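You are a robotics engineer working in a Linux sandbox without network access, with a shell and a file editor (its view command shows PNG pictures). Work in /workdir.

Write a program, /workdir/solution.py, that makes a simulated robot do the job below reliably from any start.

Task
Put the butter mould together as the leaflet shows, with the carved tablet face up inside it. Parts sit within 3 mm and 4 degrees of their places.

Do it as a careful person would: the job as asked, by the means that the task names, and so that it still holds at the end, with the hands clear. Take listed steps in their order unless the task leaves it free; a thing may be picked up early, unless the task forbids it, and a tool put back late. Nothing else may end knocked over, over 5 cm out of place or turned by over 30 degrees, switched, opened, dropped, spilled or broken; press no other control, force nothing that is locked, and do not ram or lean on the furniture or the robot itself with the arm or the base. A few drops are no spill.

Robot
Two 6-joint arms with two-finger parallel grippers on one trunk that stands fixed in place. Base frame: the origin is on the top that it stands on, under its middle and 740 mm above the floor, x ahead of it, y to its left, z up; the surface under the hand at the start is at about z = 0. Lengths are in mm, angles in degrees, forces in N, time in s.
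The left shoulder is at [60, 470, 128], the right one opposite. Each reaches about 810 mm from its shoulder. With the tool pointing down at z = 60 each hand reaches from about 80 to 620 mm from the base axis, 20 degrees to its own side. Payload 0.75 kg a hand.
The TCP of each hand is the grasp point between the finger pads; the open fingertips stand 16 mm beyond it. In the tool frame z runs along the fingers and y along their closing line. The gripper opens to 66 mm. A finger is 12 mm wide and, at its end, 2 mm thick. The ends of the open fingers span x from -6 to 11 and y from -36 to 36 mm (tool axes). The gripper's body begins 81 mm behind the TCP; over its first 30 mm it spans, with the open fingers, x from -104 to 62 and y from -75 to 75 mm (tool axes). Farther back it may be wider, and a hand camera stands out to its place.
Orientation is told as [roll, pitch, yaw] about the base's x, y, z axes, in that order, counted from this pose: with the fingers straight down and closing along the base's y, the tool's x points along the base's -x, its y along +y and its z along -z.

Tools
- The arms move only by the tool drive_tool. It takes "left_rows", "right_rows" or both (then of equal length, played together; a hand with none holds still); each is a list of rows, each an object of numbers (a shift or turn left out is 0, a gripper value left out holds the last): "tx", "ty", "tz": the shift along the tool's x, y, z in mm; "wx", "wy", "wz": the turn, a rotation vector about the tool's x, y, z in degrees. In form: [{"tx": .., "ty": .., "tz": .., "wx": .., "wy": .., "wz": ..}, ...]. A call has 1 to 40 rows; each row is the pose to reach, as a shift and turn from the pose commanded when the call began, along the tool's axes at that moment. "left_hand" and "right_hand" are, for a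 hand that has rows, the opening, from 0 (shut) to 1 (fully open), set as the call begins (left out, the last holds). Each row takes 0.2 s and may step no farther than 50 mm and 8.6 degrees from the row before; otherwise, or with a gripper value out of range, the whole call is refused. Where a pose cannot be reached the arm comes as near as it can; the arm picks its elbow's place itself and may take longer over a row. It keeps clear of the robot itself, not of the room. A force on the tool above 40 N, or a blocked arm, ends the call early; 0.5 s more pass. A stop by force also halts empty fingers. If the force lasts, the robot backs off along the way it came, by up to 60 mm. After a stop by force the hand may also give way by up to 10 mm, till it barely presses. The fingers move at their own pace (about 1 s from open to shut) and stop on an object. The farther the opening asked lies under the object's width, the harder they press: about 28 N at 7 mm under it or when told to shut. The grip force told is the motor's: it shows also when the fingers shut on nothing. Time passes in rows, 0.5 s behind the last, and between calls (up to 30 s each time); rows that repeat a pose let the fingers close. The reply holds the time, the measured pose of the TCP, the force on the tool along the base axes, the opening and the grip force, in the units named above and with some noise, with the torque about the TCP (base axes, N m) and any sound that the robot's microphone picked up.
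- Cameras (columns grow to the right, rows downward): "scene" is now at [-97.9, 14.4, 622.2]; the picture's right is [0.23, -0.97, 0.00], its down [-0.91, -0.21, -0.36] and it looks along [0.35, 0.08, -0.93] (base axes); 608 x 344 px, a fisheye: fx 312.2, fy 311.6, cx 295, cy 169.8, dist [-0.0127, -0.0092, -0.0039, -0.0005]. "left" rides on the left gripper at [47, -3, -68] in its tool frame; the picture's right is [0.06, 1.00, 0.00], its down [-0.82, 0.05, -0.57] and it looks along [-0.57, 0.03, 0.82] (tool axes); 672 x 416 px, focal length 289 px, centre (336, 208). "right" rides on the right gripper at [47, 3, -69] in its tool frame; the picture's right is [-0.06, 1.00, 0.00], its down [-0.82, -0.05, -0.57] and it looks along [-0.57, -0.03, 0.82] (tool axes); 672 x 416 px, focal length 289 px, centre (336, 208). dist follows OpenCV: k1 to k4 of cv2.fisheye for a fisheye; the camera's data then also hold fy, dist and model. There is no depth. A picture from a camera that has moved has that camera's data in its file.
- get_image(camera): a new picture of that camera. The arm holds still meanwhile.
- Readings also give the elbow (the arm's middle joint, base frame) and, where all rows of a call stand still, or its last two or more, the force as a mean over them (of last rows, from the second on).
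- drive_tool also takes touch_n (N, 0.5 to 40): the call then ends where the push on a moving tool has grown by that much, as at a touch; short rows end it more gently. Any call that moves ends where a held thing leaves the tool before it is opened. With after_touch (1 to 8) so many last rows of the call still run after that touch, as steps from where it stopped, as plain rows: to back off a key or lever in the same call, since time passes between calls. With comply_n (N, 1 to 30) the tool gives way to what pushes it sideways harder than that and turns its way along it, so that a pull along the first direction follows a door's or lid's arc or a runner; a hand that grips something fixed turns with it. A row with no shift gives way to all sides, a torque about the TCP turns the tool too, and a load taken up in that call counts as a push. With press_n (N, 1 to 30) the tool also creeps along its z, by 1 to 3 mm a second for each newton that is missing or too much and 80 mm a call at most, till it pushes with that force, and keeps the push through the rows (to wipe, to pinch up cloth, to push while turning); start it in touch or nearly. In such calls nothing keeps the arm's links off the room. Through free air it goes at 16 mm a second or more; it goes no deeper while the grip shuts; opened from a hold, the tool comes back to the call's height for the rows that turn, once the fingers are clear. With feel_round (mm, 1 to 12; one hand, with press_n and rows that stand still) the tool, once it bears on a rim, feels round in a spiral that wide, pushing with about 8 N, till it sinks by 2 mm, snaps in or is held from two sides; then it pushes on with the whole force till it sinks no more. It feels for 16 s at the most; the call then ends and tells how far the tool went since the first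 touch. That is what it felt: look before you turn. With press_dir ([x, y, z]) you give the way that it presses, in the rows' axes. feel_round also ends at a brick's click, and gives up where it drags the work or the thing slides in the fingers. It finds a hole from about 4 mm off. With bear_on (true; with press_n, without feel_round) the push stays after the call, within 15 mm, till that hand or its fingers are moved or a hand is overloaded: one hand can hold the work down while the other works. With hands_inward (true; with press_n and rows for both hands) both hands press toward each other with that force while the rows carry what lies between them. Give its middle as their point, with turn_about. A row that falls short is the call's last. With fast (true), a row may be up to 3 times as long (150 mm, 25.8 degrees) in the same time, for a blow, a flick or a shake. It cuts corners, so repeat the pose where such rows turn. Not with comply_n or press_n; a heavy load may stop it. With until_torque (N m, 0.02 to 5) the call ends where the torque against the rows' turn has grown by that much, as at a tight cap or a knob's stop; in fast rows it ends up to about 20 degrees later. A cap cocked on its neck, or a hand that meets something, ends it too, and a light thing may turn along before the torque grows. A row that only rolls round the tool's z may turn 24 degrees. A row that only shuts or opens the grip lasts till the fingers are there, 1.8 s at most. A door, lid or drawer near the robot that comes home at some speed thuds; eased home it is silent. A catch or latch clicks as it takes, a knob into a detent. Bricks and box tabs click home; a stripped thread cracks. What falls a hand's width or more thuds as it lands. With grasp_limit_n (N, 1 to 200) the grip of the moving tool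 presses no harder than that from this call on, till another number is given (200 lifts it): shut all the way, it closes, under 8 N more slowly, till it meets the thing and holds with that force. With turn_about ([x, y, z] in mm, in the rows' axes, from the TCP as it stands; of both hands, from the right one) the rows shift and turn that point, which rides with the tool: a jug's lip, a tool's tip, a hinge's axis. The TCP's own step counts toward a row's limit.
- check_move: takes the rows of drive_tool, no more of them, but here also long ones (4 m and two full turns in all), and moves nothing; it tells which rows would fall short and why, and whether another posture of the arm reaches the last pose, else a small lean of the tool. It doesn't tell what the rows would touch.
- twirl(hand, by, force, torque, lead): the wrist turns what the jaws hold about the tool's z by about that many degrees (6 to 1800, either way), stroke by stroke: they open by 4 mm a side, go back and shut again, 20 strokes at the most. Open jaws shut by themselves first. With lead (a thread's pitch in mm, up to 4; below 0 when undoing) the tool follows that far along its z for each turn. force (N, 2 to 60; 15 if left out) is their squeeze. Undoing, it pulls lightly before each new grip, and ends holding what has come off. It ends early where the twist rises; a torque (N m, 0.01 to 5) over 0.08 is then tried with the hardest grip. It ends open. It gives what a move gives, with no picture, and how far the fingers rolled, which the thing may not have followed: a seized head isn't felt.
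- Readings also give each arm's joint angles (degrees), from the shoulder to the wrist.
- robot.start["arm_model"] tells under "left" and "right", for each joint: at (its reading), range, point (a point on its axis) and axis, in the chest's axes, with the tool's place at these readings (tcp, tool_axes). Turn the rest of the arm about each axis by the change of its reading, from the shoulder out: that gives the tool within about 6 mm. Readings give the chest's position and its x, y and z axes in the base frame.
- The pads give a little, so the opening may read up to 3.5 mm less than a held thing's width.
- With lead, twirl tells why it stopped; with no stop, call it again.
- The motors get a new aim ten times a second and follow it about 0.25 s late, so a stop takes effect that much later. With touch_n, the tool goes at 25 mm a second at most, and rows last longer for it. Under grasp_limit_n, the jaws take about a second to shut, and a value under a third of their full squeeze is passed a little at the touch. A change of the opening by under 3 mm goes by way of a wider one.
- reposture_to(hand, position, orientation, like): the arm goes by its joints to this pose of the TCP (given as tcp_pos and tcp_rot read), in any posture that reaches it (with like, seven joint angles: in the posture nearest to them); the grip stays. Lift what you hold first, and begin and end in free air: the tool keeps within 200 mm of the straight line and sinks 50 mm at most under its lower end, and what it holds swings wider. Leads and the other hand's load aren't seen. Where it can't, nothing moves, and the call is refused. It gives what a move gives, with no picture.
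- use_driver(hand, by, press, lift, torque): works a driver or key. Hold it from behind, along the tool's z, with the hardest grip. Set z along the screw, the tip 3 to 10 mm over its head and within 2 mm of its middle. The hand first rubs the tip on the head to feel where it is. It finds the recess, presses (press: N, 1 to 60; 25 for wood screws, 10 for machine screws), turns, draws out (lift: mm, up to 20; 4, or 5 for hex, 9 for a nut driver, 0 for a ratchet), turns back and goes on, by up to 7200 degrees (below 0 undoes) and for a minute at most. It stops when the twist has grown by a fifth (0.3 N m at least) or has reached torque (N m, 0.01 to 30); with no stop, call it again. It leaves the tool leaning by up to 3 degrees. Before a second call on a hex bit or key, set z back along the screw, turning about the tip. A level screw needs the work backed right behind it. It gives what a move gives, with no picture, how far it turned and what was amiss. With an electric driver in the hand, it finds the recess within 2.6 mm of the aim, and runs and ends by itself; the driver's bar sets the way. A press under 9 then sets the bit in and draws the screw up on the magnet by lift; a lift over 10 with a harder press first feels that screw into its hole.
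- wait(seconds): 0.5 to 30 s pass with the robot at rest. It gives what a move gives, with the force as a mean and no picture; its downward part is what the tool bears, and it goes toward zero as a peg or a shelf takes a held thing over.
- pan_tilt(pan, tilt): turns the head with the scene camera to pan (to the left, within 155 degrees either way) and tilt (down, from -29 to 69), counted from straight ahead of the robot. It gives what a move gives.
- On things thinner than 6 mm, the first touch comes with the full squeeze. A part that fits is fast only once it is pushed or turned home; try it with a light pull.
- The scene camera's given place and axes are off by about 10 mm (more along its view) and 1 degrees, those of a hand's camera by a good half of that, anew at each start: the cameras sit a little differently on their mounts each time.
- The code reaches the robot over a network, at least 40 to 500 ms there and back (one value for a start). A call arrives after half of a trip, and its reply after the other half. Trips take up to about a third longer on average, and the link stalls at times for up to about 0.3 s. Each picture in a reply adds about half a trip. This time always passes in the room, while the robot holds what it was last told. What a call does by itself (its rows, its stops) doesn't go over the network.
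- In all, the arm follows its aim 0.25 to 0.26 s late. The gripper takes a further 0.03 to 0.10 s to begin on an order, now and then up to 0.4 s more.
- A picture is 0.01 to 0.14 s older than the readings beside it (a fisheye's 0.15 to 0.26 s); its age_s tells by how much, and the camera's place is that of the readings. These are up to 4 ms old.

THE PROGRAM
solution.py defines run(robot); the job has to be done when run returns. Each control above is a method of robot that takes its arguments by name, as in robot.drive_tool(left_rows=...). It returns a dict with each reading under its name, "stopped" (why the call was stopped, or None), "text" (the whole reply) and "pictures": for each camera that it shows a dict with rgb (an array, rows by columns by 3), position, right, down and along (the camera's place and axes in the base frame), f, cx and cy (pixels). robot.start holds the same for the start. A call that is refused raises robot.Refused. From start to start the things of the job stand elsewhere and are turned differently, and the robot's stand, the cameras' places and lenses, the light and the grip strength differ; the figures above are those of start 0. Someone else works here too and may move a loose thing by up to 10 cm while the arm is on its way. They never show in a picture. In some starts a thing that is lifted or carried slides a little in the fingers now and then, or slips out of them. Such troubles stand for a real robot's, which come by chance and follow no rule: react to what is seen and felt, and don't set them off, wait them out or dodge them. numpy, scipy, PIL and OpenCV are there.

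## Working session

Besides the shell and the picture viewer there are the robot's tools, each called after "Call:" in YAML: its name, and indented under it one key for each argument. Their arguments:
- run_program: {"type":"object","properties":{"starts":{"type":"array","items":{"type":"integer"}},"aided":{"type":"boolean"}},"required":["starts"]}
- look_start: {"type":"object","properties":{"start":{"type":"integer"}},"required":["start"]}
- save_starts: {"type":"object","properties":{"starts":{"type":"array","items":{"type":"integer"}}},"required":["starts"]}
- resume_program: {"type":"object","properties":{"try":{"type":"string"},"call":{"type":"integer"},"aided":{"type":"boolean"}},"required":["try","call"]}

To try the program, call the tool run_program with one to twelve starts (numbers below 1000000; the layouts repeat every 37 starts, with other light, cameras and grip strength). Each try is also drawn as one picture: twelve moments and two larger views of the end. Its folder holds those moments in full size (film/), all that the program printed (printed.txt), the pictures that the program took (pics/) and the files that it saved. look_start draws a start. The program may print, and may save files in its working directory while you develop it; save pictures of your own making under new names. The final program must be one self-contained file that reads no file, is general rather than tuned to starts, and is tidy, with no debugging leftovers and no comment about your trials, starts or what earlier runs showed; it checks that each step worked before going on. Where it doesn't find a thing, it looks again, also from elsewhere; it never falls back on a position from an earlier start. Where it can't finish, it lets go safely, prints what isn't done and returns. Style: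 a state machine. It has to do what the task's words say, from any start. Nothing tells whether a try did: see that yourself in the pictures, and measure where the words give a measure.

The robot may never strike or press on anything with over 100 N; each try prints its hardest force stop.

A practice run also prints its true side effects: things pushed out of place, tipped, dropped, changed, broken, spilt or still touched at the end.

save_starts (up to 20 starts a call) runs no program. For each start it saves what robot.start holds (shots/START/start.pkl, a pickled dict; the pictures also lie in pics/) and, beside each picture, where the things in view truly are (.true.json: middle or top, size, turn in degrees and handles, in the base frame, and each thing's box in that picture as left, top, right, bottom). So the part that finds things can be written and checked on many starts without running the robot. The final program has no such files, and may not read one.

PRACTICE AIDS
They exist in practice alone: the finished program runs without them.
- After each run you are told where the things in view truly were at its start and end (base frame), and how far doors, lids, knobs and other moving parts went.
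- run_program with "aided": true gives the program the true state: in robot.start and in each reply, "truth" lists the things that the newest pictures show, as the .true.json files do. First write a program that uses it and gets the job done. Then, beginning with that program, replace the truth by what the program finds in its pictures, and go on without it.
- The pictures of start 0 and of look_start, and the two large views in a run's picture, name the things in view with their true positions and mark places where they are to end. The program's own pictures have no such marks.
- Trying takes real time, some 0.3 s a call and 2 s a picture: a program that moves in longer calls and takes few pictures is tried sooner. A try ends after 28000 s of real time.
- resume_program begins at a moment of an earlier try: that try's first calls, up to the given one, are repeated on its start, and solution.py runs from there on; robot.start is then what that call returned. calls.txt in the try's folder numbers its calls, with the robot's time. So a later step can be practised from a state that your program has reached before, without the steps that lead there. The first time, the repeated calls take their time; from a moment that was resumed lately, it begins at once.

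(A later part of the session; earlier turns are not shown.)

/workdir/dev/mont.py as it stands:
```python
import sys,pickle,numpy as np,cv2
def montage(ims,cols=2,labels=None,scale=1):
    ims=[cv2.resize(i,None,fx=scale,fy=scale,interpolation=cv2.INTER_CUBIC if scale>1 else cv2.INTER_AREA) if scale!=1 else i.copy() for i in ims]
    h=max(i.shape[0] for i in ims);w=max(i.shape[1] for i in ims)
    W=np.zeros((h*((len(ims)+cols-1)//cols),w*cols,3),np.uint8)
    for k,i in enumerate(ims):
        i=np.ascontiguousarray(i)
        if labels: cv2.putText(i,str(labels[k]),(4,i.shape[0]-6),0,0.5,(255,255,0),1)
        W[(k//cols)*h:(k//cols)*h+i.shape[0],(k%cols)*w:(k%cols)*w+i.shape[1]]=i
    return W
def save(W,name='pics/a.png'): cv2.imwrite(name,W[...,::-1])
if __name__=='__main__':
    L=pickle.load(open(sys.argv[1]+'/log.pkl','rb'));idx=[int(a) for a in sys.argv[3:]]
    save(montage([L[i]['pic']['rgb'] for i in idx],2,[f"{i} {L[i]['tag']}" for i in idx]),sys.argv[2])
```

```bash
cd /workdir; cat dev/src/5_plan.py
```

```text
# ---------------------------------------------------------------- choosing grasps and places

# How a part is held: its width and the opening round it, the height of its top, how deep the
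# fingertips go, the turns and shifts that are allowed, and a point that the camera should see.
Grip = namedtuple('Grip', 'width opening top depth turns shifts landmark')
GRIPS = {
    'base': Grip(51, 62, BASE_TOP, 6, (0, 180), (0,), (0, 27)),
    'tablet': Grip(50, 66, 18, 9.5, (0, 180), (0, 12), (48, 18)),
    'side': Grip(14, 40, 64, 28, (0, 180), (0, 12, 22), (60, 64)),
    'end': Grip(10, 36, 56, 28, (0, 180), (0, 7), (30, 0)),
    'clamp': Grip(14, 36, 46, 13, (0, 180), (0, 10, 18), (52, 0)),
    'rammer': Grip(27, 52, 64, 27, (90, 270, 0, 180), (0,), (40, -5)),
}
PITCHES = (0, 8, -8, 16, -16, 25, -25)

# Where the parts sit in the base, and the heights above that at which they can catch on a rim.
RIM = SLOT_FLOOR + SIDE_HEIGHT
SEATS = {
    'tablet': [motion(z=BASE_TOP - FOOT_HEIGHT)],
    'side': [motion(y=-SLOT_Y, z=SLOT_FLOOR), motion(y=SLOT_Y, z=SLOT_FLOOR) @ HALF_TURN],
    'end': [motion(x=s * GROOVE_X, z=BASE_TOP, rz=90) for s in BOTH],
    'clamp': [motion(x=s * NOTCH_X, z=RIM - NOTCH_DEPTH - LEG_HEIGHT, rz=90) for s in BOTH],
    'rammer': [motion(z=RIM - PLUG_HEIGHT)],
}
# How a part enters its seat. It leans on one corner of its underside, which comes down well inside
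# the opening and then slides to one wall and to the other. Given are the heights over the seat at
# which the part first meets anything and at which it meets the rim, and that corner. The approach
# and then the sweep, which is made under a light push, go through points of the form (x, y, height,
# roll, pitch), with x and y counted toward the walls. A part that sticks is wiggled along x and y,
# and it is pushed home a little outward from the mould's middle.
Entry = namedtuple('Entry', 'top rim corner approach sweep wiggle outward')
ENTRIES = {
    'tablet': Entry(FOOT_HEIGHT, FOOT_HEIGHT, (35, 15, 0), [(-4, -3.5, 11, 6, 2.5), (-4, -3.5, 6, 6, 2.5)],
                    [(-4, 4, 6, 6, 2.5), (4, 3, 6, 6, 2.5), (1, 1, 6, 0, 0)], (4, 4), 0),
    'side': Entry(20, BASE_TOP - SLOT_FLOOR, (92, 7, 0), [(-4, -3, 24, 6, 1.5), (-4, -3, 8, 6, 1.5)],
                  [(-4, 4, 8, 6, 1.5), (4, 1, 8, 6, 1.5), (1, 1, 8, 0, 0)], (3, 4), 1.5),
    'end': Entry(RIM - BASE_TOP, RIM - BASE_TOP, (30.5, 5, 0), [(-1.3, -3, 61, 10, 6), (-1.3, -3, 56, 10, 6)],
                 [(1.4, -3, 56, 10, 6), (1.4, -3, 56, 10, 0), (1, 3.5, 56, 10, 0), (0, 0, 56, 0, 0)], (0, 3.5), 1),
    'clamp': Entry(NOTCH_DEPTH + LEG_HEIGHT, NOTCH_DEPTH, (33, 7, LEG_HEIGHT),
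                   [(4, -3, 36, 9, 4), (4, -3, 27.5, 9, 4), (-1, -3, 27, 9, 4), (0, -3, 22, 9, 0), (0, -3, 12, 9, 0)],
                   [(0, 4.5, 12, 9, 0), (0, 1, 12, 0, 0)], (0, 4), 0),
    'rammer': Entry(PLUG_HEIGHT, PLUG_HEIGHT, (48, 25, 0),
                    [(-2.5, -2.5, 23, 7, 3.5), (-2.5, -2.5, 14.5, 7, 3.5), (2, 2, 14.5, 7, 3.5), (1, 1, 11, 0, 0)], [], (0, 0), 0),
}
ORDER = ('tablet', 'side', 'side', 'end', 'end', 'clamp', 'clamp', 'rammer')
ABOVE = 18.

Plan = namedtuple('Plan', 'cost arm part grasp parent seat')


def grasps(kind, camera_x=47.):
    """Tool poses in the part's frame, each with a cost for being awkward or hiding the part."""
    grip, found = GRIPS[kind], []
    for turn, shift, pitch in itertools.product(grip.turns, grip.shifts, PITCHES[:3] if kind == 'base' else PITCHES):
        pad = motion(-shift, 0, grip.top - grip.depth / 2, ry=pitch) @ DOWN @ motion(*[0, 0, grip.depth / 2] - TIP)
        reach, height = grip.landmark
        if kind == 'rammer' and turn % 180 == 0:
            reach = 56
        hidden = apply(inv(pad), [-reach, 0, height])[0] - (camera_x - 9)
        if kind == 'end':
            hidden = max(hidden, apply(pad, [camera_x, 0, -68])[0] + reach + 20)
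        found.append((motion(rz=turn) @ pad, (pitch / 18) ** 2 + (shift / 22) ** 2 + min(2, max(0, hidden / 7)) ** 2))
    return found


def strain(stretch):
    """The cost of working with the arm stretched this far."""
    return (np.maximum(stretch - 520, 0) / 35) ** 2 + np.maximum(stretch - LONGEST_REACH + 4, 0) * 3


def either_way(kind, seat):
    return [seat] if kind == 'side' else [seat, seat @ HALF_TURN]


def inward(seat):
    """Which way along a seat's y the middle of the mould lies; 0 for a seat in the middle."""
    return -np.sign(np.round(seat[:2, 3] @ seat[:2, 1]))


def leading_corners(seat):
    """The corners on which a part may lean. Walls are swept inward, so that the sides don't tip."""
    return [(x, y) for x in BOTH for y in BOTH if y * inward(seat) >= 0]


def leaning(kind, corner, x, y, height, roll, pitch):
    """A part's pose from its seat, with its leading corner shifted like this and leaning down."""
    sx, sy = corner
    pivot = np.multiply(ENTRIES[kind].corner, [sx, sy, 1])
    return motion(*pivot + [sx * x, sy * y, height], rx=-sy * roll, ry=sx * pitch) @ motion(*-pivot)


def corner_heights(kind, pose):
    """How high the corners of a part's underside are over their places, for its pose from its seat."""
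    x, y, z = ENTRIES[kind].corner
    return apply(pose, [(sx * x, sy * y, z) for sx in BOTH for sy in BOTH])[:, 2] - z


def sits(kind, pose, leeway=1.):
    """Whether a part with this pose from its seat is in place."""
    miss = six(pose)
    return corner_heights(kind, pose).max() < min(3 * leeway, .55 * ENTRIES[kind].rim) \
        and norm(miss[:2]) < 3 * leeway and norm(miss[3:]) < (3 if kind == 'side' else 4) * leeway


def hovers(kind, parent, seat):
    """The poses from which a part can be lowered into a seat."""
    if parent is None:
        return np.array([raised(seat, ABOVE)])
    return np.array([raised(seat @ leaning(kind, corner, *ENTRIES[kind].approach[0]), 6) for corner in leading_corners(seat)])


def best_plan(scene, arms, parts, parent, seats):
    """The easiest way for one arm to bring one of the parts to one of the seats, or None."""
    options = []
    origin = np.eye(4) if parent is None else parent.pose()
    for arm, part in itertools.product(arms, parts):
        holds = [(inv(part.value), 0)] if part is arm.held else grasps(part.kind, arm.camera.value[0, 3])
        for seat in seats:
            above = origin @ hovers(part.kind, parent, seat)
            for grasp, cost in holds:
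                pick = raised(part.pose() @ grasp, GRIPS[part.kind].depth + 12)
                stretch = np.array([0 if part is arm.held else arm.stretch(pick), arm.stretch(above @ grasp).min()])
                if stretch.max() < LONGEST_REACH:
                    options.append(Plan(cost + strain(stretch) @ [.5, 1], arm, part, grasp, parent, seat))
    best = None
    for plan in sorted(options, key=lambda option: option.cost):
        if best is not None and plan.cost > best.cost:
            break
        cost, spins = plan.cost, []
        obstacles, boxes = scene.obstacles(without=plan.part), hand_boxes(GRIPS[plan.part.kind].opening)
        near = scene.obstacles(without=plan.part, beside=(parent, plan.part.parent))
        for pose in (plan.part.pose() @ plan.grasp, origin @ plan.seat @ plan.grasp):
            poses = [pose, raised(pose, 25)]
            gap = min(gaps(poses, boxes, near).min(), gaps(poses, HAND_BOXES, obstacles).min())
            spins.append(plan.arm.joints_for(pose)[5])
            cost += (max(0, 25 - gap) / 10) ** 2 + (max(0, abs(spins[-1]) - 145) / 8) ** 2
            if gap < 2 or not plan.arm.reaches(pose):
                cost = np.inf
        cost += abs(spins[1] - spins[0]) / 250
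        if cost < (np.inf if best is None else best.cost):
            best = plan._replace(cost=cost)
    return best


def free_places(scene, part, xs, ys, yaws):
    """Poses for a part on the table, and how far each keeps from other things."""
    poses = np.array([planar(*place) for place in itertools.product(xs, ys, yaws)])
    obstacles = scene.obstacles(without=part)
    return poses, np.concatenate([gaps(batch, part.shape.hulls, obstacles) for batch in np.array_split(poses, 8)])


def base_sites(scene, arms):
    """Poses for the base from best to worst: in reach for all parts, with room round it."""
    base = scene.base
    here = base.pose()
    sites, room = free_places(scene, base, range(130, 381, 12), range(-156, 157, 12), range(-90, 90, 15))
    sites = np.r_[[here], sites[room > 15]]
    room = np.r_[gaps([here], base.shape.hulls, scene.obstacles(without=base)), room[room > 15]]
    headroom = gaps(sites, [block(290, 230, 130, 260)], scene.obstacles(without=base))
    turn = np.degrees(np.arccos(np.clip(abs(sites[:, :2, 0] @ here[:2, 0]), 0, 1)))
    cost = 3 + norm(sites[:, :2, 3] - here[:2, 3], axis=1) / 100 + turn / 60
    cost[0] = 0
    cost += (np.maximum(40 - room, 0) / 12) ** 2 + (np.maximum(25 - headroom, 0) / 20) ** 2
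    for kind, seats in SEATS.items():
        for part, seat in zip(scene.all(kind), seats):
            least = np.full(len(sites), 25.)
            for arm, (grasp, own) in itertools.product(arms, grasps(kind)):
                own += .5 * strain(arm.stretch(raised(part.pose() @ grasp, GRIPS[kind].depth + 12)))
                if own < 25:
                    for turned in either_way(kind, seat):
                        place = hovers(kind, base, turned).mean(0) @ grasp
                        least = np.minimum(least, own + strain(arm.stretch(sites @ place)))
            cost += least
    return sites[np.argsort(cost)]


def shared_places(scene, arms, part):
    """Free poses on the table where both arms reach a part, the easiest first."""
    poses, room = free_places(scene, part, range(-60, 361, 20), range(-120, 121, 20), range(0, 360, 45))
    above = raised(poses @ DOWN, GRIPS[part.kind].top + ABOVE)
    cost = sum(strain(arm.stretch(above)) for arm in arms) + (np.maximum(70 - room, 0) / 15) ** 2
    return poses[[i for i in np.argsort(cost) if room[i] > 20]]
```

```bash
cd /workdir; cat dev/src/6_job.py
```

```text
# ---------------------------------------------------------------- the job

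class State(Enum):
    PREPARE = auto()
    SURVEY = auto()
    CHOOSE = auto()
    INSPECT = auto()
    GRASP = auto()
    CARRY = auto()
    SET_DOWN = auto()
    AIM = auto()
    ENTER = auto()
    SEAT = auto()
    LIFT_OUT = auto()
    RELEASE = auto()
    CHECK = auto()
    RETREAT = auto()
    GIVE_UP = auto()
    FINISH = auto()
    DONE = auto()


PATIENCE = 16
BASE_MOVES = 3
ENTRY_TRIES = 4
AWKWARD = 6
# Places to look at a part from: the turn round it, and the shift and height from its grasp.
VIEWS = ((0, 45, 110), (0, 20, 85), (0, 70, 95), (180, 45, 100), (0, -10, 120), (180, 10, 120), (90, 45, 110), (-90, 45, 110))


class Job:
    """The state machine. Each state is a method that returns the next state."""

    def __init__(self, robot):
        self.robot, self.belief = robot, Belief()
        self.scene = Scene(robot, self.belief)
        self.arms = [Arm(robot, self.belief, self.scene, side) for side in ('left', 'right')]
        self.placed = {}
        self.plan, self.corner, self.entries = None, None, 0
        self.handed_over, self.pushed = set(), Counter()
        self.tries, self.reason = Counter(), 'too many tries'

    def run(self, state=State.PREPARE):
        while state is not State.DONE:
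            try:
                state = getattr(self, state.name.lower())()
            except (Trouble, self.robot.Refused) as trouble:
                state = self.recover(state, trouble)

    def patient(self):
        """Count a try at the present step, and tell whether another is worth making."""
        self.tries[len(self.placed)] += 1
        return self.tries[len(self.placed)] < PATIENCE

    def left_to_do(self):
        """The kinds of part that aren't in place yet, in the leaflet's order."""
        return list((Counter(ORDER) - Counter(part.kind for part in self.placed)).elements())

    def recover(self, state, trouble):
        """Note what a trouble tells about the things, and choose how to go on."""
        if state is State.GIVE_UP:
            return State.FINISH
        self.reason = str(trouble)
        if isinstance(trouble, Slipped):
            arm = self.plan.arm
            self.scene.lose(arm.held)
            arm.held = None
        if not self.patient():
            return State.GIVE_UP
        if not all(arm.calibrated for arm in self.arms):
            return State.PREPARE
        if state in (State.ENTER, State.SEAT) and self.plan.arm.held is not None and self.deep():
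            return State.RELEASE
        return State.SURVEY if state in (State.SURVEY, State.CHOOSE, State.RETREAT) else State.RETREAT

    def retreat(self):
        """Take the working hand up and out of whatever it is in."""
        arm = self.plan.arm
        if arm.held is None:
            arm.set_fingers(max(arm.opening, GRIPS[self.plan.part.kind].opening))
        arm.rise(45)
        self.straighten()
        return State.SURVEY

    def give_up(self):
        """Set down what a hand still holds, on a free place if there is one."""
        for arm in self.arms:
            if arm.held is not None:
                with suppress(Trouble, self.robot.Refused):
                    self.plan = self.plan_table([arm], [arm.held])
                    arm.travel(self.tool_for(ABOVE))
                for _ in range(4):
                    arm.press([arm.pose()] * 25, 3)
                arm.held = None
                arm.set_fingers(GRIPS[self.plan.part.kind].opening)
                arm.rise(60)
        return State.FINISH

    def finish(self):
        for arm in self.arms:
            with suppress(Trouble, self.robot.Refused):
                arm.park()
        if self.left_to_do():
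            print('Not in place: %s (%s).' % (', '.join(self.left_to_do()), self.reason))
        else:
            print('The butter mould is together.')
        return State.DONE

    # ---- finding things and planning

    def prepare(self):
        """Take both hands out of the head camera's way, and learn how their cameras sit."""
        self.scene.survey()
        for arm, swing in itertools.product(self.arms, (25, -10, 60)):
            if not arm.calibrated:
                arm.travel(arm.rest_pose(swing), margin=60)
                arm.calibrate()
        if not all(arm.calibrated for arm in self.arms):
            raise Trouble('the fingers were not seen')
        return State.SURVEY

    def survey(self):
        """Find all things with the head camera; what doesn't show may be hidden by an arm."""
        for swing in (25, 100, -10):
            for arm in self.arms:
                arm.park(swing)
            self.scene.survey()
            if not self.scene.lost:
                return State.CHOOSE
        raise Trouble('not found: ' + ', '.join(getattr(thing, 'kind', 'leaflet') for thing in self.scene.lost))

    def choose(self):
        """Plan the next step of the leaflet."""
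        if not self.left_to_do():
            return State.FINISH
        if not self.patient():
            return State.GIVE_UP
        base, kind = self.scene.base, self.left_to_do()[0]
        for arm in self.arms:
            if arm.held is not None:
                arm.held.jog()
                arm.look(arm.held)
                self.plan = arm.held.kind == kind and best_plan(self.scene, [arm], [arm.held], base, self.free_seats(kind)) \
                    or self.plan_table([arm], [arm.held])
                return State.CARRY
        parts = [part for part in self.scene.all(kind) if part not in self.placed]
        parts = [part for part in parts if part.parent is base] or parts
        self.plan = self.plan_base() or self.plan_part(parts)
        return State.INSPECT

    def plan_base(self):
        """How to bring the empty base to where the arms can work on it; None if it stays."""
        base = self.scene.base
        if self.tries['base'] < BASE_MOVES and not any(thing.parent is base for thing in self.scene.things):
            for site in base_sites(self.scene, self.arms)[:150]:
                if distance(site, base.pose()) < 1:
                    break
                plan = best_plan(self.scene, self.arms, [base], None, either_way('base', site))
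                if plan is not None:
                    return plan
        return None

    def plan_part(self, parts):
        """How to fit one of the parts, or first to set it down where that is easier."""
        plan = best_plan(self.scene, self.arms, parts, self.scene.base, self.free_seats(parts[0].kind))
        if plan is None:
            return self.plan_table(self.arms, parts)
        if plan.cost > AWKWARD and plan.part not in self.handed_over and plan.part.parent is not self.scene.base:
            with suppress(Trouble):
                return self.plan_table(self.arms, [plan.part])
        return plan

    def plan_table(self, arms, parts):
        """How to set one of the parts down where both arms reach it."""
        for part in parts:
            for place in shared_places(self.scene, self.arms, part)[:100]:
                plan = best_plan(self.scene, arms, [part], None, [place])
                if plan is not None:
                    return plan
        raise Trouble('no arm can bring the %s on' % parts[0].kind)

    def free_seats(self, kind):
        taken = [seat for part, seat in self.placed.items() if part.kind == kind]
        return [turned for seat in SEATS[kind] for turned in either_way(kind, seat)
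                if all(norm(seat[:3, 3] - other[:3, 3]) > 20 for other in taken)]

    def view(self, enough):
        """Look at the part from above, and from elsewhere until it is seen and that is enough."""
        _, arm, part, grasp, _, _ = self.plan
        looks = 0
        for turn, shift, height in VIEWS:
            pose = arm.within_reach(raised(part.pose() @ motion(rz=turn) @ grasp @ motion(x=shift), height))
            if looks < 3 and arm.reaches(pose) and arm.clearance([pose], self.scene.obstacles(), FULL_OPENING)[0] > 10:
                looks += 1
                arm.travel(pose, margin=35, opening=FULL_OPENING)
                with suppress(Missing):
                    arm.look(part, *[self.scene.base] * (part.parent is self.scene.base))
                    if enough() or looks == 3:
                        return
        raise Missing('the %s is not where it was seen' % part.kind)

    def inspect(self):
        """Look at the part closely, and choose the grasp anew with what that shows."""
        _, arm, part, _, parent, seat = self.plan
        self.view(lambda: part.kind != 'side' or part.grooves > .8)
        seats = either_way(part.kind, seat) if parent is None else self.free_seats(part.kind)
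        if part.parent is parent is not None:
            seats = [min(seats, key=lambda place: distance(place, part.value))]
        plan = best_plan(self.scene, [arm], [part], parent, seats)
        if plan is None:
            raise Trouble('there is no way to grasp the %s' % part.kind)
        self.plan = plan
        return State.GRASP

    # ---- moving a part

    def grasp(self):
        _, arm, part, grasp, parent, _ = self.plan
        grip = GRIPS[part.kind]
        arm.travel(raised(part.pose() @ grasp, grip.depth + 30), opening=grip.opening)
        for _ in range(3):
            arm.settle(raised(part.pose() @ grasp, grip.depth + 10))
            arm.look(part)
            miss = six(inv(raised(part.pose() @ grasp, grip.depth + 10)) @ arm.pose())
            if norm(miss[:2]) < 3 and norm(miss[3:]) < 1.5:
                break
        arm.settle(part.pose() @ grasp)
        if (arm.pose() - part.pose() @ grasp)[2, 3] > 3:
            raise Trouble('the fingers did not get round the %s' % part.kind)
        stuck = part.parent is parent is not None and self.deep() and self.pushed[part] < 2
        arm.take(part, grasp, grip.width)
        self.entries = 0
        if stuck:
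            self.pushed[part] += 1
            return State.SEAT
        arm.rise(8 if part.kind == 'base' else 25)
        return State.CARRY

    def target(self, level=0):
        """Where the part has to go, in the light of how the sides stand at a level over their feet."""
        _, _, part, _, parent, seat = self.plan
        if parent is None:
            return seat
        sides = [side for side in self.placed if side.kind == 'side']
        if part.kind == 'side' or len(sides) < 2:
            return parent.pose() @ seat
        right, left = sorted((apply(side.value, [seat[0, 3] * np.sign(side.value[0, 0]), 0, level]) for side in sides),
                             key=lambda mark: mark[1])
        return parent.pose() @ planar(*(left + right)[:2] / 2, heading(left - right) - 90) @ motion(x=-seat[0, 3]) @ seat

    def tool_for(self, height):
        return raised(self.target(), height) @ inv(self.plan.part.value)

    def tool_leaning(self, corner, place):
        return self.target(SIDE_HEIGHT) @ leaning(self.plan.part.kind, corner, *place) @ inv(self.plan.part.value)

    def miss(self):
        """How the part stands from its target, in the target's axes."""
        return six(inv(self.target()) @ self.plan.part.pose())

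    def heights(self):
        return corner_heights(self.plan.part.kind, motion(*self.miss()))

    def deep(self):
        """Whether the part is so far inside its seat that it may be let go, and shouldn't be pulled out."""
        return self.heights().max() < .6 * ENTRIES[self.plan.part.kind].rim and norm(self.miss()[:2]) < 8

    def carry(self):
        _, arm, part, _, parent, seat = self.plan
        part.swivel(2, .5)
        if parent is None:
            arm.travel(self.tool_for(8 if part.kind == 'base' else ABOVE), margin=14 if part.kind == 'base' else CLEARANCE)
            arm.look(part)
            return State.SET_DOWN
        entry = ENTRIES[part.kind]
        for view in self.views_past(arm, parent) if part.kind == 'rammer' else [self.tool_for(entry.top + 32)]:
            arm.travel(arm.within_reach(view))
            arm.look(part, parent)

        def awkwardness(corner):
            unseen = apply(part.value, np.multiply(entry.corner, [*corner, 1]))[0] < 0
            return unseen + strain(arm.stretch(self.tool_leaning(corner, entry.approach[0])))

        corners = sorted(leading_corners(seat), key=awkwardness)
        corners = [corner for corner in corners if awkwardness(corner) < awkwardness(corners[0]) + 10]
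        self.corner = corners[self.entries % len(corners)]
        return State.AIM

    def views_past(self, arm, base):
        """Poses to the left and right of the mould from which it shows best past the held part."""
        views = []
        for sign in BOTH:
            poses = [raised(self.tool_for(0) @ motion(x, sign * y), 60) for x in (-15, 15, 45) for y in (70, 100, 130)]
            poses = [pose for pose in poses if arm.reaches(pose) and arm.clearance([pose], self.scene.obstacles(arm.held), arm.opening)[0] > 15]
            views += sorted(poses, key=lambda pose: arm.would_see(pose, base))[-1:]
        return sorted(views, key=lambda pose: distance(arm.pose(), pose))

    def set_down(self):
        self.push_home(4)
        if self.miss()[2] > 6:
            raise Trouble('the %s does not come down on the table' % self.plan.part.kind)
        return State.RELEASE

    def aim(self):
        """Hold the part leaning over its seat, corrected by pictures."""
        _, arm, part, _, parent, _ = self.plan
        corner, place = self.corner, ENTRIES[part.kind].approach[0]
        if norm(self.miss()[:2]) > 10:
            above = arm.within_reach(raised(self.tool_leaning(corner, place), 15))
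            arm.travel(above, margin=12) if norm(self.miss()[:2]) > 50 else arm.slide(above, 10)
        for last in (False, False, False, True):
            arm.settle(self.tool_leaning(corner, place), 2.)
            part.swivel(.3, .1)
            arm.look(part, parent)
            miss = six(inv(self.tool_leaning(corner, place) @ part.value) @ part.pose())
            if last or norm(miss[:2]) < 1.2 and norm(miss[3:]) < 1 and miss[2] > -3:
                break
            arm.rise(6)
        return State.ENTER

    def enter(self):
        """Bring the leading corner into the opening, slide it to the walls and level the part."""
        _, arm, part, _, _, _ = self.plan
        entry, corner = ENTRIES[part.kind], self.corner
        self.entries += 1
        way = [arm.chart(self.tool_leaning(corner, place)) for place in entry.approach[1:] + entry.sweep]
        down = len(entry.approach) - 1
        arm.follow(arm.line([arm.chart(arm.pose())] + way[:down], 1.5, 1))
        if entry.sweep:
            sweep = arm.line(way[down - 1:], .7, 1.2)
            arm.press(sweep[:1] * 6 + sweep + sweep[-1:] * 4, 2.2)
        self.look_in_touch()
        return State.SEAT

    def seat(self):
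        """Push the part home. One that is still on the rim gets a light wiggle only."""
        kind = self.plan.part.kind
        entry = ENTRIES[kind]
        for again in range(3):
            if self.heights().max() < entry.rim - 2:
                self.push_home(3.5 + again, np.multiply(entry.wiggle, again > 0))
            elif again == 0 and any(entry.wiggle):
                self.push_home(2.2, entry.wiggle)
            else:
                break
            self.look_in_touch()
            if sits(kind, motion(*self.miss()), 1.4):
                return State.RELEASE
        return State.RELEASE if self.deep() else State.LIFT_OUT

    def push_home(self, push, wiggle=(0, 0)):
        """Hold the part square over its place and push it down till it sinks no more."""
        _, arm, part, _, parent, seat = self.plan
        outward = 0 if parent is None else -inward(seat) * ENTRIES[part.kind].outward
        shifts = np.array([(-1, 0), (1, 0), (0, 0), (0, -1), (0, 1), (0, 0)]) * wiggle
        for _ in range(5):
            height = self.miss()[2]
            way = [arm.chart(self.target() @ motion(x, y + outward, height) @ inv(part.value)) for x, y in shifts]
            poses = arm.line([arm.chart(arm.pose())] + way, 1, 1)
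            arm.press(poses + poses[-1:] * int(np.clip(height / 2.5, 4, 20)), push)
            shifts = shifts[-1:]
            if height - self.miss()[2] < 1.5 or self.miss()[2] < 0:
                break

    def look_in_touch(self):
        """Look at a part that touches the mould, and so may have turned in the fingers and moved it."""
        _, arm, part, _, parent, _ = self.plan
        part.swivel(3, .4)
        parent.loosen((1.5, 1.5, 0, 0, 0, .7))
        for other in self.placed:
            other.loosen((.3, .3, .1, 2.5 if other.kind == 'side' else .3, .1, .2))
        arm.look(part, parent)

    def straighten(self):
        """Parts that are in place rest on their seats once nothing touches them, but a side may stay leaning."""
        for part, seat in self.placed.items():
            side = part.kind == 'side'
            limits = np.array([1, 1, 0, 8 * side, 0, 1])
            rest = np.clip(six(inv(seat) @ part.value), -limits, limits)
            part.attach(part.parent, seat @ motion(*rest), (.5, .5, .2, .5 + side, .1, .3))

    def lift_out(self):
        """Take the part off the rim for another try; after several, set it down to grasp it anew."""
        _, arm, part, _, parent, _ = self.plan
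        arm.rise(max(8, ENTRIES[part.kind].top + 12 - self.heights().min()), 3.)
        parent.loosen((1.5, 1.5, 0, 0, 0, .7))
        self.straighten()
        if self.entries >= ENTRY_TRIES:
            self.plan = self.plan_table([arm], [part])
        return State.CARRY

    def release(self):
        _, arm, part, _, parent, seat = self.plan
        pose = part.pose()
        arm.held = None
        if parent is None:
            part.attach(None, planar(*pose[:2, 3], heading(pose[:, 0])), (2, 2, .2, .1, .1, 1.5))
            self.tries['base'] += part.kind == 'base'
            self.handed_over.add(part)
        else:
            half = six(inv(parent.pose() @ seat) @ pose) / 2
            part.attach(parent, seat @ motion(*half), np.hypot(half, (1, 1, 1.5, 1.5, 1, .6)))
            parent.loosen((1, 1, 0, 0, 0, .5))
            self.straighten()
        arm.set_fingers(GRIPS[part.kind].opening)
        arm.rise(GRIPS[part.kind].depth + 25)
        return State.CHECK

    def check(self):
        """See that the part stays where it was put, and that the parts before it still sit right."""
        _, _, part, _, parent, seat = self.plan
        if parent is None:
            self.view(lambda: True)
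            return State.SURVEY
        seats = {**self.placed, part: seat}
        self.view(lambda: all(sits(other.kind, inv(place) @ other.value) for other, place in seats.items()))
        self.placed = {other: place for other, place in seats.items() if sits(other.kind, inv(place) @ other.value)}
        self.straighten()
        for other in seats.keys() - self.placed.keys():
            raise Trouble('the %s does not sit right' % other.kind)
        return State.SURVEY


def run(robot):
    Job(robot).run()
```

```bash
cd /workdir; cat dev/src/3_survey.py; cat dev/hook.py; cat dev/build.sh dev/env.py dev/lg.sh
```

```text
# ---------------------------------------------------------------- finding things with the head camera

GRID = 3.
GRID_X, GRID_Y = np.arange(-140, 780, GRID), np.arange(-750, 750, GRID)
LEAFLET_SLOPE = 20


def planar(x, y, yaw):
    return motion(x, y, rz=yaw)


class Survey:
    """A head picture laid onto level planes, where the footprints of things are searched."""

    def __init__(self, camera, picture):
        self.camera, self.planes, self.maps = camera, {}, {}
        table = ramp(picture.warmth, -.06, -.12) * ramp(picture.light, 25, 45)
        _, labels, stats, _ = cv2.connectedComponentsWithStats((table > .5).astype(np.uint8))
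        large = np.isin(labels, 1 + np.flatnonzero(stats[1:, cv2.CC_STAT_AREA] > 1500))
        level = np.median(picture.rgb[large][:, 1])
        tone = picture.rgb[..., 1] / level
        blue = (picture.rgb[..., 1] - picture.rgb[..., 2]) / (picture.rgb[..., 1] + picture.rgb[..., 2] + 10)
        wood = np.maximum(ramp(picture.warmth, -.03, .07) * ramp(blue, .04, .11), ramp(picture.warmth, .08, .14))
        self.cues = {'wood': wood, 'table': table, 'dark': wood * (1 - .6 * ramp(tone, .5, .8)),
                     'light': wood * (.4 + .6 * ramp(tone, .3, .55)),
                     'paper': ramp(tone, .7, 1.) * ramp(abs(picture.warmth - .02), .12, .07) * ramp(blue, .16, .11)}
        self.free = cv2.fillConvexPoly(np.zeros_like(wood), cv2.convexHull(cv2.findNonZero(large.astype(np.uint8))), 1.)

    def plane(self, image, height):
        if height not in self.planes:
            x, y = np.meshgrid(GRID_X, GRID_Y, indexing='ij')
            self.planes[height] = (self.camera.project(np.stack([x, y, np.full_like(x, height)], -1)) - .5).astype(np.float32)
        return cv2.remap(image.astype(np.float32), self.planes[height], None, cv2.INTER_LINEAR)

    def layer(self, cue, height):
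        if (cue, height) not in self.maps:
            self.maps[cue, height] = self.plane(self.cues[cue] * self.free, height)
        return self.maps[cue, height]

    def strike_out(self, pose, boxes):
        """Leave what these boxes cover out of later searches."""
        for box in boxes:
            corners = self.camera.project(apply(pose, list(itertools.product(*np.transpose(box)))))
            cv2.fillConvexPoly(self.free, cv2.convexHull(np.rint(corners - .5).astype(np.int32)), 0.)
        self.maps.clear()

    @staticmethod
    def best_place(terms, where, yaws):
        """The place and turn with the highest score; a term is a map, points on it and a weight."""
        def scores(places):
            cos, sin = np.cos(np.radians(places[:, 2:])), np.sin(np.radians(places[:, 2:]))
            total = 0
            for image, points, weight in terms:
                x = (places[:, :1] + cos * points[:, 0] - sin * points[:, 1] - GRID_X[0]) / GRID
                y = (places[:, 1:2] + sin * points[:, 0] + cos * points[:, 1] - GRID_Y[0]) / GRID
                total = total + weight * sample(image, np.stack([y, x], -1) + .5).mean(1)
            return total

        cells = np.argwhere(where[::2, ::2]) * 2 * GRID + [GRID_X[0], GRID_Y[0]]
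        if not len(cells):
            return 0., np.zeros(3)
        cells = cells[::1 + len(cells) // 8000]
        places = [np.c_[cells, np.full(len(cells), yaw)] for yaw in yaws]
        order = np.argsort(-np.concatenate([scores(batch) for batch in places]))
        places = np.concatenate(places)[order[:40]]
        for step in (3, 1.5, .75):
            places = (places[:, None] + step * np.array(list(itertools.product((-1, 0, 1), repeat=3)))).reshape(-1, 3)
            score = scores(places)
            order = np.argsort(-score)
            places = places[order[:20]]
        return score[order[0]], places[0]

    def find(self, boxes, dark):
        """The score and pose of the likeliest wooden thing made of these boxes."""
        terms = []
        for low, high in boxes:
            x, y = (np.linspace(a + 2, b - 2, int(np.clip((b - a) / 10, 2, 9))) for a, b in zip(low[:2], high[:2]))
            image = np.minimum(self.layer('wood', low[2]), self.layer('dark' if dark else 'light', high[2]))
            terms.append((image, np.array(list(itertools.product(x, y))), 1 / len(boxes)))
        low, high = boxes[:, 0].min(0) - [5, 5, 0], boxes[:, 1].max(0) + [5, 5, 0]
        ring = [(x, y) for x in np.linspace(low[0], high[0], 10) for y in (low[1], high[1])]
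        ring += [(x, y) for y in np.linspace(low[1], high[1], 7)[1:-1] for x in (low[0], high[0])]
        terms.append((np.minimum(self.layer('wood', low[2]), self.layer('wood', high[2])), np.array(ring), -1))
        score, place = self.best_place(terms, terms[0][0] > .3, range(0, 180, 10))
        return score, planar(*place)

    def find_leaflet(self):
        """The score and pose of the leaflet's near bottom edge; its x points away from the robot."""
        paper, table = self.plane(self.cues['paper'], 0), self.plane(self.cues['table'], 0)
        along = np.linspace(-200, 200, 21)
        terms = [(paper, np.array([(x, y) for x in (5, 12, 40) for y in along]), 1),
                 (paper, np.array([(x, y) for x in (-6, -25) for y in along]), -.5),
                 (table, np.array([(x, y) for x in (-6, -25) for y in along]), .2),
                 (table, np.array([(x, s * y) for x in (5, 20) for y in (222, 240) for s in BOTH]), .4)]
        near_table = cv2.dilate(table, np.ones((7, 7))) > .5
        score, place = self.best_place(terms, (paper > .4) & near_table & (GRID_X > 100)[:, None], range(-45, 46, 3))
        return score / 1.6, planar(*place)


LEAFLET_FACE = motion(ry=LEAFLET_SLOPE)
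FIXTURES = [block(100, 100, 0, 75), block(115, 60, 0, 150, x=-22), block(250, 70, 150, 700, x=-125)] + [
    block(width, width, 0, top, x=60, y=s * 470) for s in BOTH for width, top in ((170, 8), (120, 70), (105, 170))]


class Scene:
    """All things on the table, as far as they have been found."""

    def __init__(self, robot, belief):
        self.robot, self.belief = robot, belief
        robot.pan_tilt(pan=0, tilt=63)
        picture = robot.get_image(camera='scene')['pictures']['scene']
        self.camera = Camera(belief, None, camera_pose(picture), (8, 8, 12, .9, .9, .9), picture)
        self.leaflet = Frame(belief, None, np.eye(4), ON_TABLE)
        self.things = [Body(belief, kind, None, np.eye(4), ON_TABLE)
                       for kind in ('base', 'side holder', 'end holder', 'rammer', 'tablet', 'clamp', 'clamp')]
        self.lost = set(self.things) | {self.leaflet}
        for holder in self.things[1:3]:
            kind, seats = RACKS[holder.kind]
            self.things += [Body(belief, kind, holder, seat, (1, 1, .2, 1, .1, .5)) for seat in seats]
        self.base = self.things[0]

    def all(self, kind):
        return [thing for thing in self.things if thing.kind == kind]

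    def known(self):
        return [thing for thing in self.things if not any(thing.rides_on(lost) for lost in self.lost)]

    def obstacles(self, without=None, beside=()):
        """The boxes of all but one thing, and but the frames named beside it with all they carry."""
        sets = [placed_boxes(thing.pose(), thing.shape.hulls) for thing in self.known()
                if thing is not without and not any(thing.rides_on(other) for other in beside)]
        if self.leaflet not in self.lost:
            sets.append(placed_boxes(self.leaflet.pose() @ LEAFLET_FACE, [[[0, -215, 0], [170, 215, 283]]]))
        return join_boxes(sets + [placed_boxes(np.eye(4), FIXTURES)])

    def outline(self, thing):
        """The boxes that a thing and what stands in it show from afar."""
        boxes = [block(105, 14, LEG_HEIGHT, 46) if thing.kind == 'clamp' else thing.shape.blocks[0]]
        for other in self.things:
            if other.parent is thing and other.kind in ('side', 'end'):
                boxes.append(np.sort(apply(other.value, other.shape.bounds), 0).round())
        return np.array(boxes)

    def survey(self):
        """Check all things in a head picture, and search it for those that are lost."""
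        picture = Picture(self.robot.get_image(camera='scene')['pictures']['scene']['rgb'])
        search = Survey(self.camera, picture)
        if self.leaflet in self.lost or self.leaflet_moved(search):
            score, pose = search.find_leaflet()
            if score > .55:
                self.put(self.leaflet, pose, 5)
        if self.leaflet not in self.lost:
            search.strike_out(self.leaflet.pose() @ LEAFLET_FACE, [[[0, -215, 0], [10, 215, 283]]])
        self.confirm(picture)
        for thing in self.known():
            search.strike_out(thing.pose(), thing.shape.hulls)
        for thing in [thing for thing in self.things if thing in self.lost]:
            boxes = self.outline(thing)
            score, pose = search.find(boxes, thing.shape.dark)
            if score > (.25 if thing.kind == 'clamp' else .5):
                search.strike_out(pose, boxes)
                self.put(thing, pose, 8 if len(boxes) > 1 and thing is self.base else 2)
        self.confirm(picture)

    def leaflet_moved(self, search):
        return norm(search.find_leaflet()[1][:2, 3] - self.leaflet.pose()[:2, 3]) > 20

    def lose(self, thing):
        thing.attach(None, thing.pose(), ON_TABLE)
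        self.lost.add(thing)

    def put(self, thing, pose, sigma):
        thing.attach(None, pose, ON_TABLE)
        self.camera.tie(thing, sigma)
        self.lost.discard(thing)

    def confirm(self, picture):
        """Count as lost what stands on the table but doesn't show where it is believed to be."""
        if self.known():
            sights = match(self.camera, picture, self.known(), self.known(), spacing=2, least=.45)
            self.lost |= {thing for thing in sights if thing.parent is None and pooled(sights, thing).share < .55}


# ======== DEV HOOKS (not part of the final program)
exec(open('/workdir/dev/dbg.py').read())
import os,traceback
cv2.setNumThreads(1)
DEV=dict(n=0,job=None,clock=0,truth=None,log=open('dev.txt','w'),rec=[],t0=time.time())
os.makedirs('ov',exist_ok=True);os.makedirs('st',exist_ok=True)
def dlog(*a): print(f"[{DEV['clock']:5.0f}]",*a,file=DEV['log'],flush=True)
class Spy:
    def __init__(s,robot): s._r=robot;s.start=robot.start;s.Refused=robot.Refused;s.calls=0
    def __getattr__(s,name):
        def call(**kw):
            s.calls+=1;r=getattr(s._r,name)(**kw)
            DEV['clock']=r.get('clock',DEV['clock']);DEV['call']=s.calls
            if r.get('truth'):DEV['truth']=r['truth']
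            if r.get('stopped'):dlog('STOPPED',r['stopped'])
            for w in('sound','heard','thud','click'):
                if w in r.get('text',''):dlog('TEXT',[l for l in r['text'].split('\n') if w in l]);break
            if name=='get_image':DEV['rgb']=r['pictures'][kw['camera']]['rgb']
            return r
        return call
def _logged(f,head):
  def g(camera,picture,bodies,*rest,**kw):
    if head and camera.fisheye is None: return f(camera,picture,bodies,*rest,**kw)
    needed=() if head else rest[0]
    t=time.process_time();n=DEV['n']=DEV['n']+1;rgb=DEV['rgb']
    B=camera.belief;before={b:inv(camera.pose())@b.pose() for b in bodies}
    if DEV.get('keep',True):
        pdump((camera,bodies,needed,kw,np.packbits(picture.mask)),f'ov/{n:03d}.pkl');cv2.imwrite(f'ov/{n:03d}.png',rgb[...,::-1])
    DEV['jog']=[];s=f(camera,picture,bodies,*rest,**kw)
    txt=' '.join(f"{'*'*(b in needed)}{b.kind[:4] if ' ' not in b.kind else b.kind[0]+'h'}:{v.count}/{v.share:.2f}" for b,v in s.items() if v.count)
    mv=[six(inv(before[b])@inv(camera.pose())@b.pose()).round(1) for b in needed]
    dlog(f'  {"HEAD" if head else "pic"} {n} call {DEV["call"]} ({time.process_time()-t:.1f}s)',txt,*mv)
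    cv2.imwrite(f'ov/{n:03d}.jpg',draw(camera,picture,bodies,rgb,text=f"{n} {DEV.get('state')} "+txt)[...,::-1],[1,92])
    return s
  return g
observe=_logged(observe,False);match=_logged(match,True)
_play=Arm.play
def play(self,commands,opening=None,push=None):
    q0=self.linkage.joints
    try:_play(self,commands,opening,push)
    finally:
        DEV['rec'].append(dict(side=self.side,state=DEV.get('state'),q0=q0,cmd=np.array(commands),aim=self.aim,q=self.linkage.joints,trend=self.trend.copy(),bias=self.bias.copy(),force=self.force,held=self.held and self.held.kind,width=self.opening,clock=DEV['clock']))
        j=DEV['job']
        if DEV.get('state') in('aim','enter','seat','lift_out') and self.held: dlog(f'    n{len(commands)} P{push} miss',j.miss().round(1),'F',self.force.round(),'dq',(self.aim-self.linkage.joints).round(2),'w',self.opening)
Arm.play=play
def _wrap(name):
    f=getattr(Job,name)
    def g(self,*a):
        DEV['state']=name;p=self.plan
        if name!='recover':pdump(self,f'st/{DEV["call"]}_{name}.pkl')
        dlog(name.upper(),f'call {DEV["call"]}',*([p.arm.side,p.part.kind,'w',p.arm.opening] if p and name not in('choose','survey','finish') else []),*([repr(a[1])] if name=='recover' else []))
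        if name=='recover':print(f"{DEV['clock']:.0f}s",a[0].name,p and p.part.kind,str(a[1])[:70])
        if name=='lift_out':print(f"{DEV['clock']:.0f}s",'lift out',p.part.kind)
        r=f(self,*a);p=self.plan
        if name in('choose','inspect') and p: dlog(f'  plan {p.arm.side} {p.part.kind} cost {p.cost:.1f} grasp',six(p.grasp@DOWN).round(),'at',p.part.pose()[:3,3].round(),'seat',six(p.seat).round())
        if name=='seat': dlog('  RESULT',p.part.kind,r.name,'looks',DEV['touch'],'true',tmiss(self),self.miss().round(1),'hand',six(p.part.value@p.grasp).round(1))
        if name=='aim': DEV['touch']=0;dlog('  AIMED',p.part.kind,self.corner,tmiss(self))
        if name=='carry' and p: dlog('  in hand',six(p.part.value@p.grasp).round(1),'errors',p.arm.linkage.errors.value.round(1))
        if name=='prepare': dlog('  mounts',*[a.camera.value[:3,3].round(1) for a in self.arms])
        return r
    setattr(Job,name,g)
for _n in [s.name.lower() for s in State if hasattr(Job,s.name.lower())]+['recover']:_wrap(_n)
def tmiss(job):
    part=job.plan.part;tr=DEV['truth'] or []
    b=[t for t in tr if t['name']=='butter mould base'];c=[t for t in tr if NAMES[t['name']]==part.kind]
    if not b or not c:return None
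    t=min(c,key=lambda t:norm(np.subtract(t['centre'],part.pose()[:3,3])))
    T=truth_pose(b[0]);T=T if T[:3,0]@job.scene.base.pose()[:3,0]>0 else T@HALF_TURN
    h=dict(tablet=9,side=32,end=28,clamp=23,rammer=32,base=0)[part.kind];F=T@job.plan.seat
    tr=apply(inv(F),t['centre'])-[0,0,h];be=apply(inv(job.scene.base.pose()@job.plan.seat)@part.pose(),[0,0,h])-[0,0,h]
    return f"{tr.round(1)} tilt {t['tilt']} err {(be-tr).round(1)}"
_view=Job.view
def view(self,enough):
    _view(self,enough);p=self.plan
    if DEV['state']=='check' and p.parent is not None: dlog('  SEATED',p.part.kind,six(inv(p.seat)@p.part.value).round(1),'true',tmiss(self),'others',np.round([distance(s,o.value) for o,s in self.placed.items()],1))
Job.view=view
_touch=Job.look_in_touch
def touch(self):
    _touch(self);DEV['touch']=DEV.get('touch',0)+1;dlog('   touch',self.miss().round(1),self.heights().round(1),'true',tmiss(self))
Job.look_in_touch=touch
def run(robot):
    try:
        if 'RESUME' in globals():
            spy=Spy(robot);f=RESUME.split('/')[-1][:-4].split('_',1);spy.calls=DEV['call']=int(f[0])
            job=DEV['job']=pload('/workdir/runs/'+RESUME,spy)
            if 'experiment' in globals(): experiment(job)
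            else: job.run(State[f[1].upper()])
        else: job=DEV['job']=Job(Spy(robot));job.run()
    except Exception: dlog(traceback.format_exc());print(traceback.format_exc()[-600:])
    pickle.dump(DEV['rec'],open('rec.pkl','wb'));print(f"cpu {time.process_time():.0f} real {time.time()-DEV['t0']:.0f}")
#!/bin/bash
cd /workdir; cat dev/src/[1-9]_*.py > dev/clean.py
if [ "$1" = clean ]; then cp dev/clean.py solution.py; else cat dev/clean.py dev/hook.py $1 > solution.py; fi
python3 -m py_compile solution.py && wc -l solution.py
import glob as _g
for _f in sorted(_g.glob('/workdir/dev/src/[1-9]_*.py')): exec(open(_f).read())
exec(open('/workdir/dev/dbg.py').read())
def gam(rgb,g=.6): return (255*(rgb/255.)**g).astype(np.uint8)
def loadpic(run,n):
    d=glob.glob(f'/workdir/runs/{run}')[0]
    cam,bodies,needed,kw,m=pload(f'{d}/ov/{n:03d}.pkl');rgb=cv2.imread(f'{d}/ov/{n:03d}.png')[...,::-1].copy()
    mask=np.unpackbits(m)[:rgb.shape[0]*rgb.shape[1]].reshape(rgb.shape[:2])>0
    return cam,bodies,needed,kw,Picture(rgb,mask),rgb
#!/bin/bash
# lg.sh RUN START FROM TO [p: with pictures] [n: with moves]
awk -v a=${3:-0} -v b=${4:-99999} '{t=substr($0,2,5)+0; if($0!~/^\[/ || (t>=a&&t<=b)) print}' /workdir/runs/$1_start$2/dev.txt | { [[ $5 == *n* ]] && cat || grep -v "^\[ *[0-9]*\]     n"; } | { [[ $5 == *p* ]] && cat || grep -v "  pic \|  HEAD "; } | sed 's/  */ /g' | cut -c1-${W:-230}
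```

```bash
cd /workdir; cp -r dev/src dev/src_020; cat dev/ov.py; cat dev/sum.py; ls runs | tail -15; nproc; df -h /workdir | tail -1
```

```text
import sys,cv2,glob
from mont import *
d=glob.glob(f'/workdir/runs/{sys.argv[1]}*start{sys.argv[2]}')[0];a=sys.argv[3:];ext='jpg';scale=1
if a[0]=='raw':ext='png';a=a[1:]
ims=[cv2.imread(f'{d}/ov/{int(i):03d}.{ext}')[...,::-1] for i in a]
save(montage(ims,2 if len(ims)>2 else 1,scale=1 if len(ims)>2 else 2),'/workdir/pics/a.png')
import sys,re,glob,numpy as np,collections
run=sys.argv[1];E=collections.defaultdict(list)
v=lambda s:np.array(s.split(),float)
for d in sorted(glob.glob(f'/workdir/runs/{run}_start*')):
    aim=None
    for l in open(d+'/dev.txt'):
        m=re.search(r'AIMED (\w+) (\(.*?\)) \[(.*?)\] tilt (\d+) err \[(.*?)\]',l)
        if m:E['aim',m[1]].append(v(m[5]));aim=m[2]+str(v(m[5]))
        m=re.search(r'RESULT (\w+) (\w+) looks (\d+) true (?:\[(.*?)\] tilt (\d+) err \[(.*?)\]|None) \[(.*?)\] hand \[(.*?)\]',l)
        if m:
            E['n',m[1]].append([int(m[3]),m[2]!='RELEASE',abs(v(m[8])[4])>6])
            if m[2]!='RELEASE' or int(m[3])>2 or abs(v(m[8])[4])>6 or m[4] and abs(v(m[6])).max()>3: print(d.split('start')[1],l[:7],m[1],m[2],m[3],'aim',aim,'true',m[4] and v(m[4]),m[5],'miss',v(m[7]),'hand',v(m[8])[[0,2,4]])
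        m=re.search(r'SEATED (\w+) \[(.*?)\] true .* others \[(.*?)\]',l)
        if m:
            E['seat',m[1]].append(v(m[2]))
            if len(v(m[3])) and v(m[3]).max()>4.5 or abs(v(m[2])).max()>2.5: print(d.split('start')[1],l[:7],'SEATED',m[1],v(m[2]),v(m[3]))
np.set_printoptions(precision=1,suppress=True)
for k in sorted(E):
    a=np.array(E[k]);print(k,len(a),*((a.mean(0).round(2).tolist(),) if k[0]=='n' else('mean',a.mean(0),'sd',a.std(0),'max',abs(a).max(0))))
019_start13
019_start14
019_start15
019_start16
019_start17
020_start14
020_start18
020_start19
020_start21
020_start22
020_start23
020_start24
020_start25
020_start26
020_start27
2
/dev/vda        252G  4.7G   77G   6% /
```

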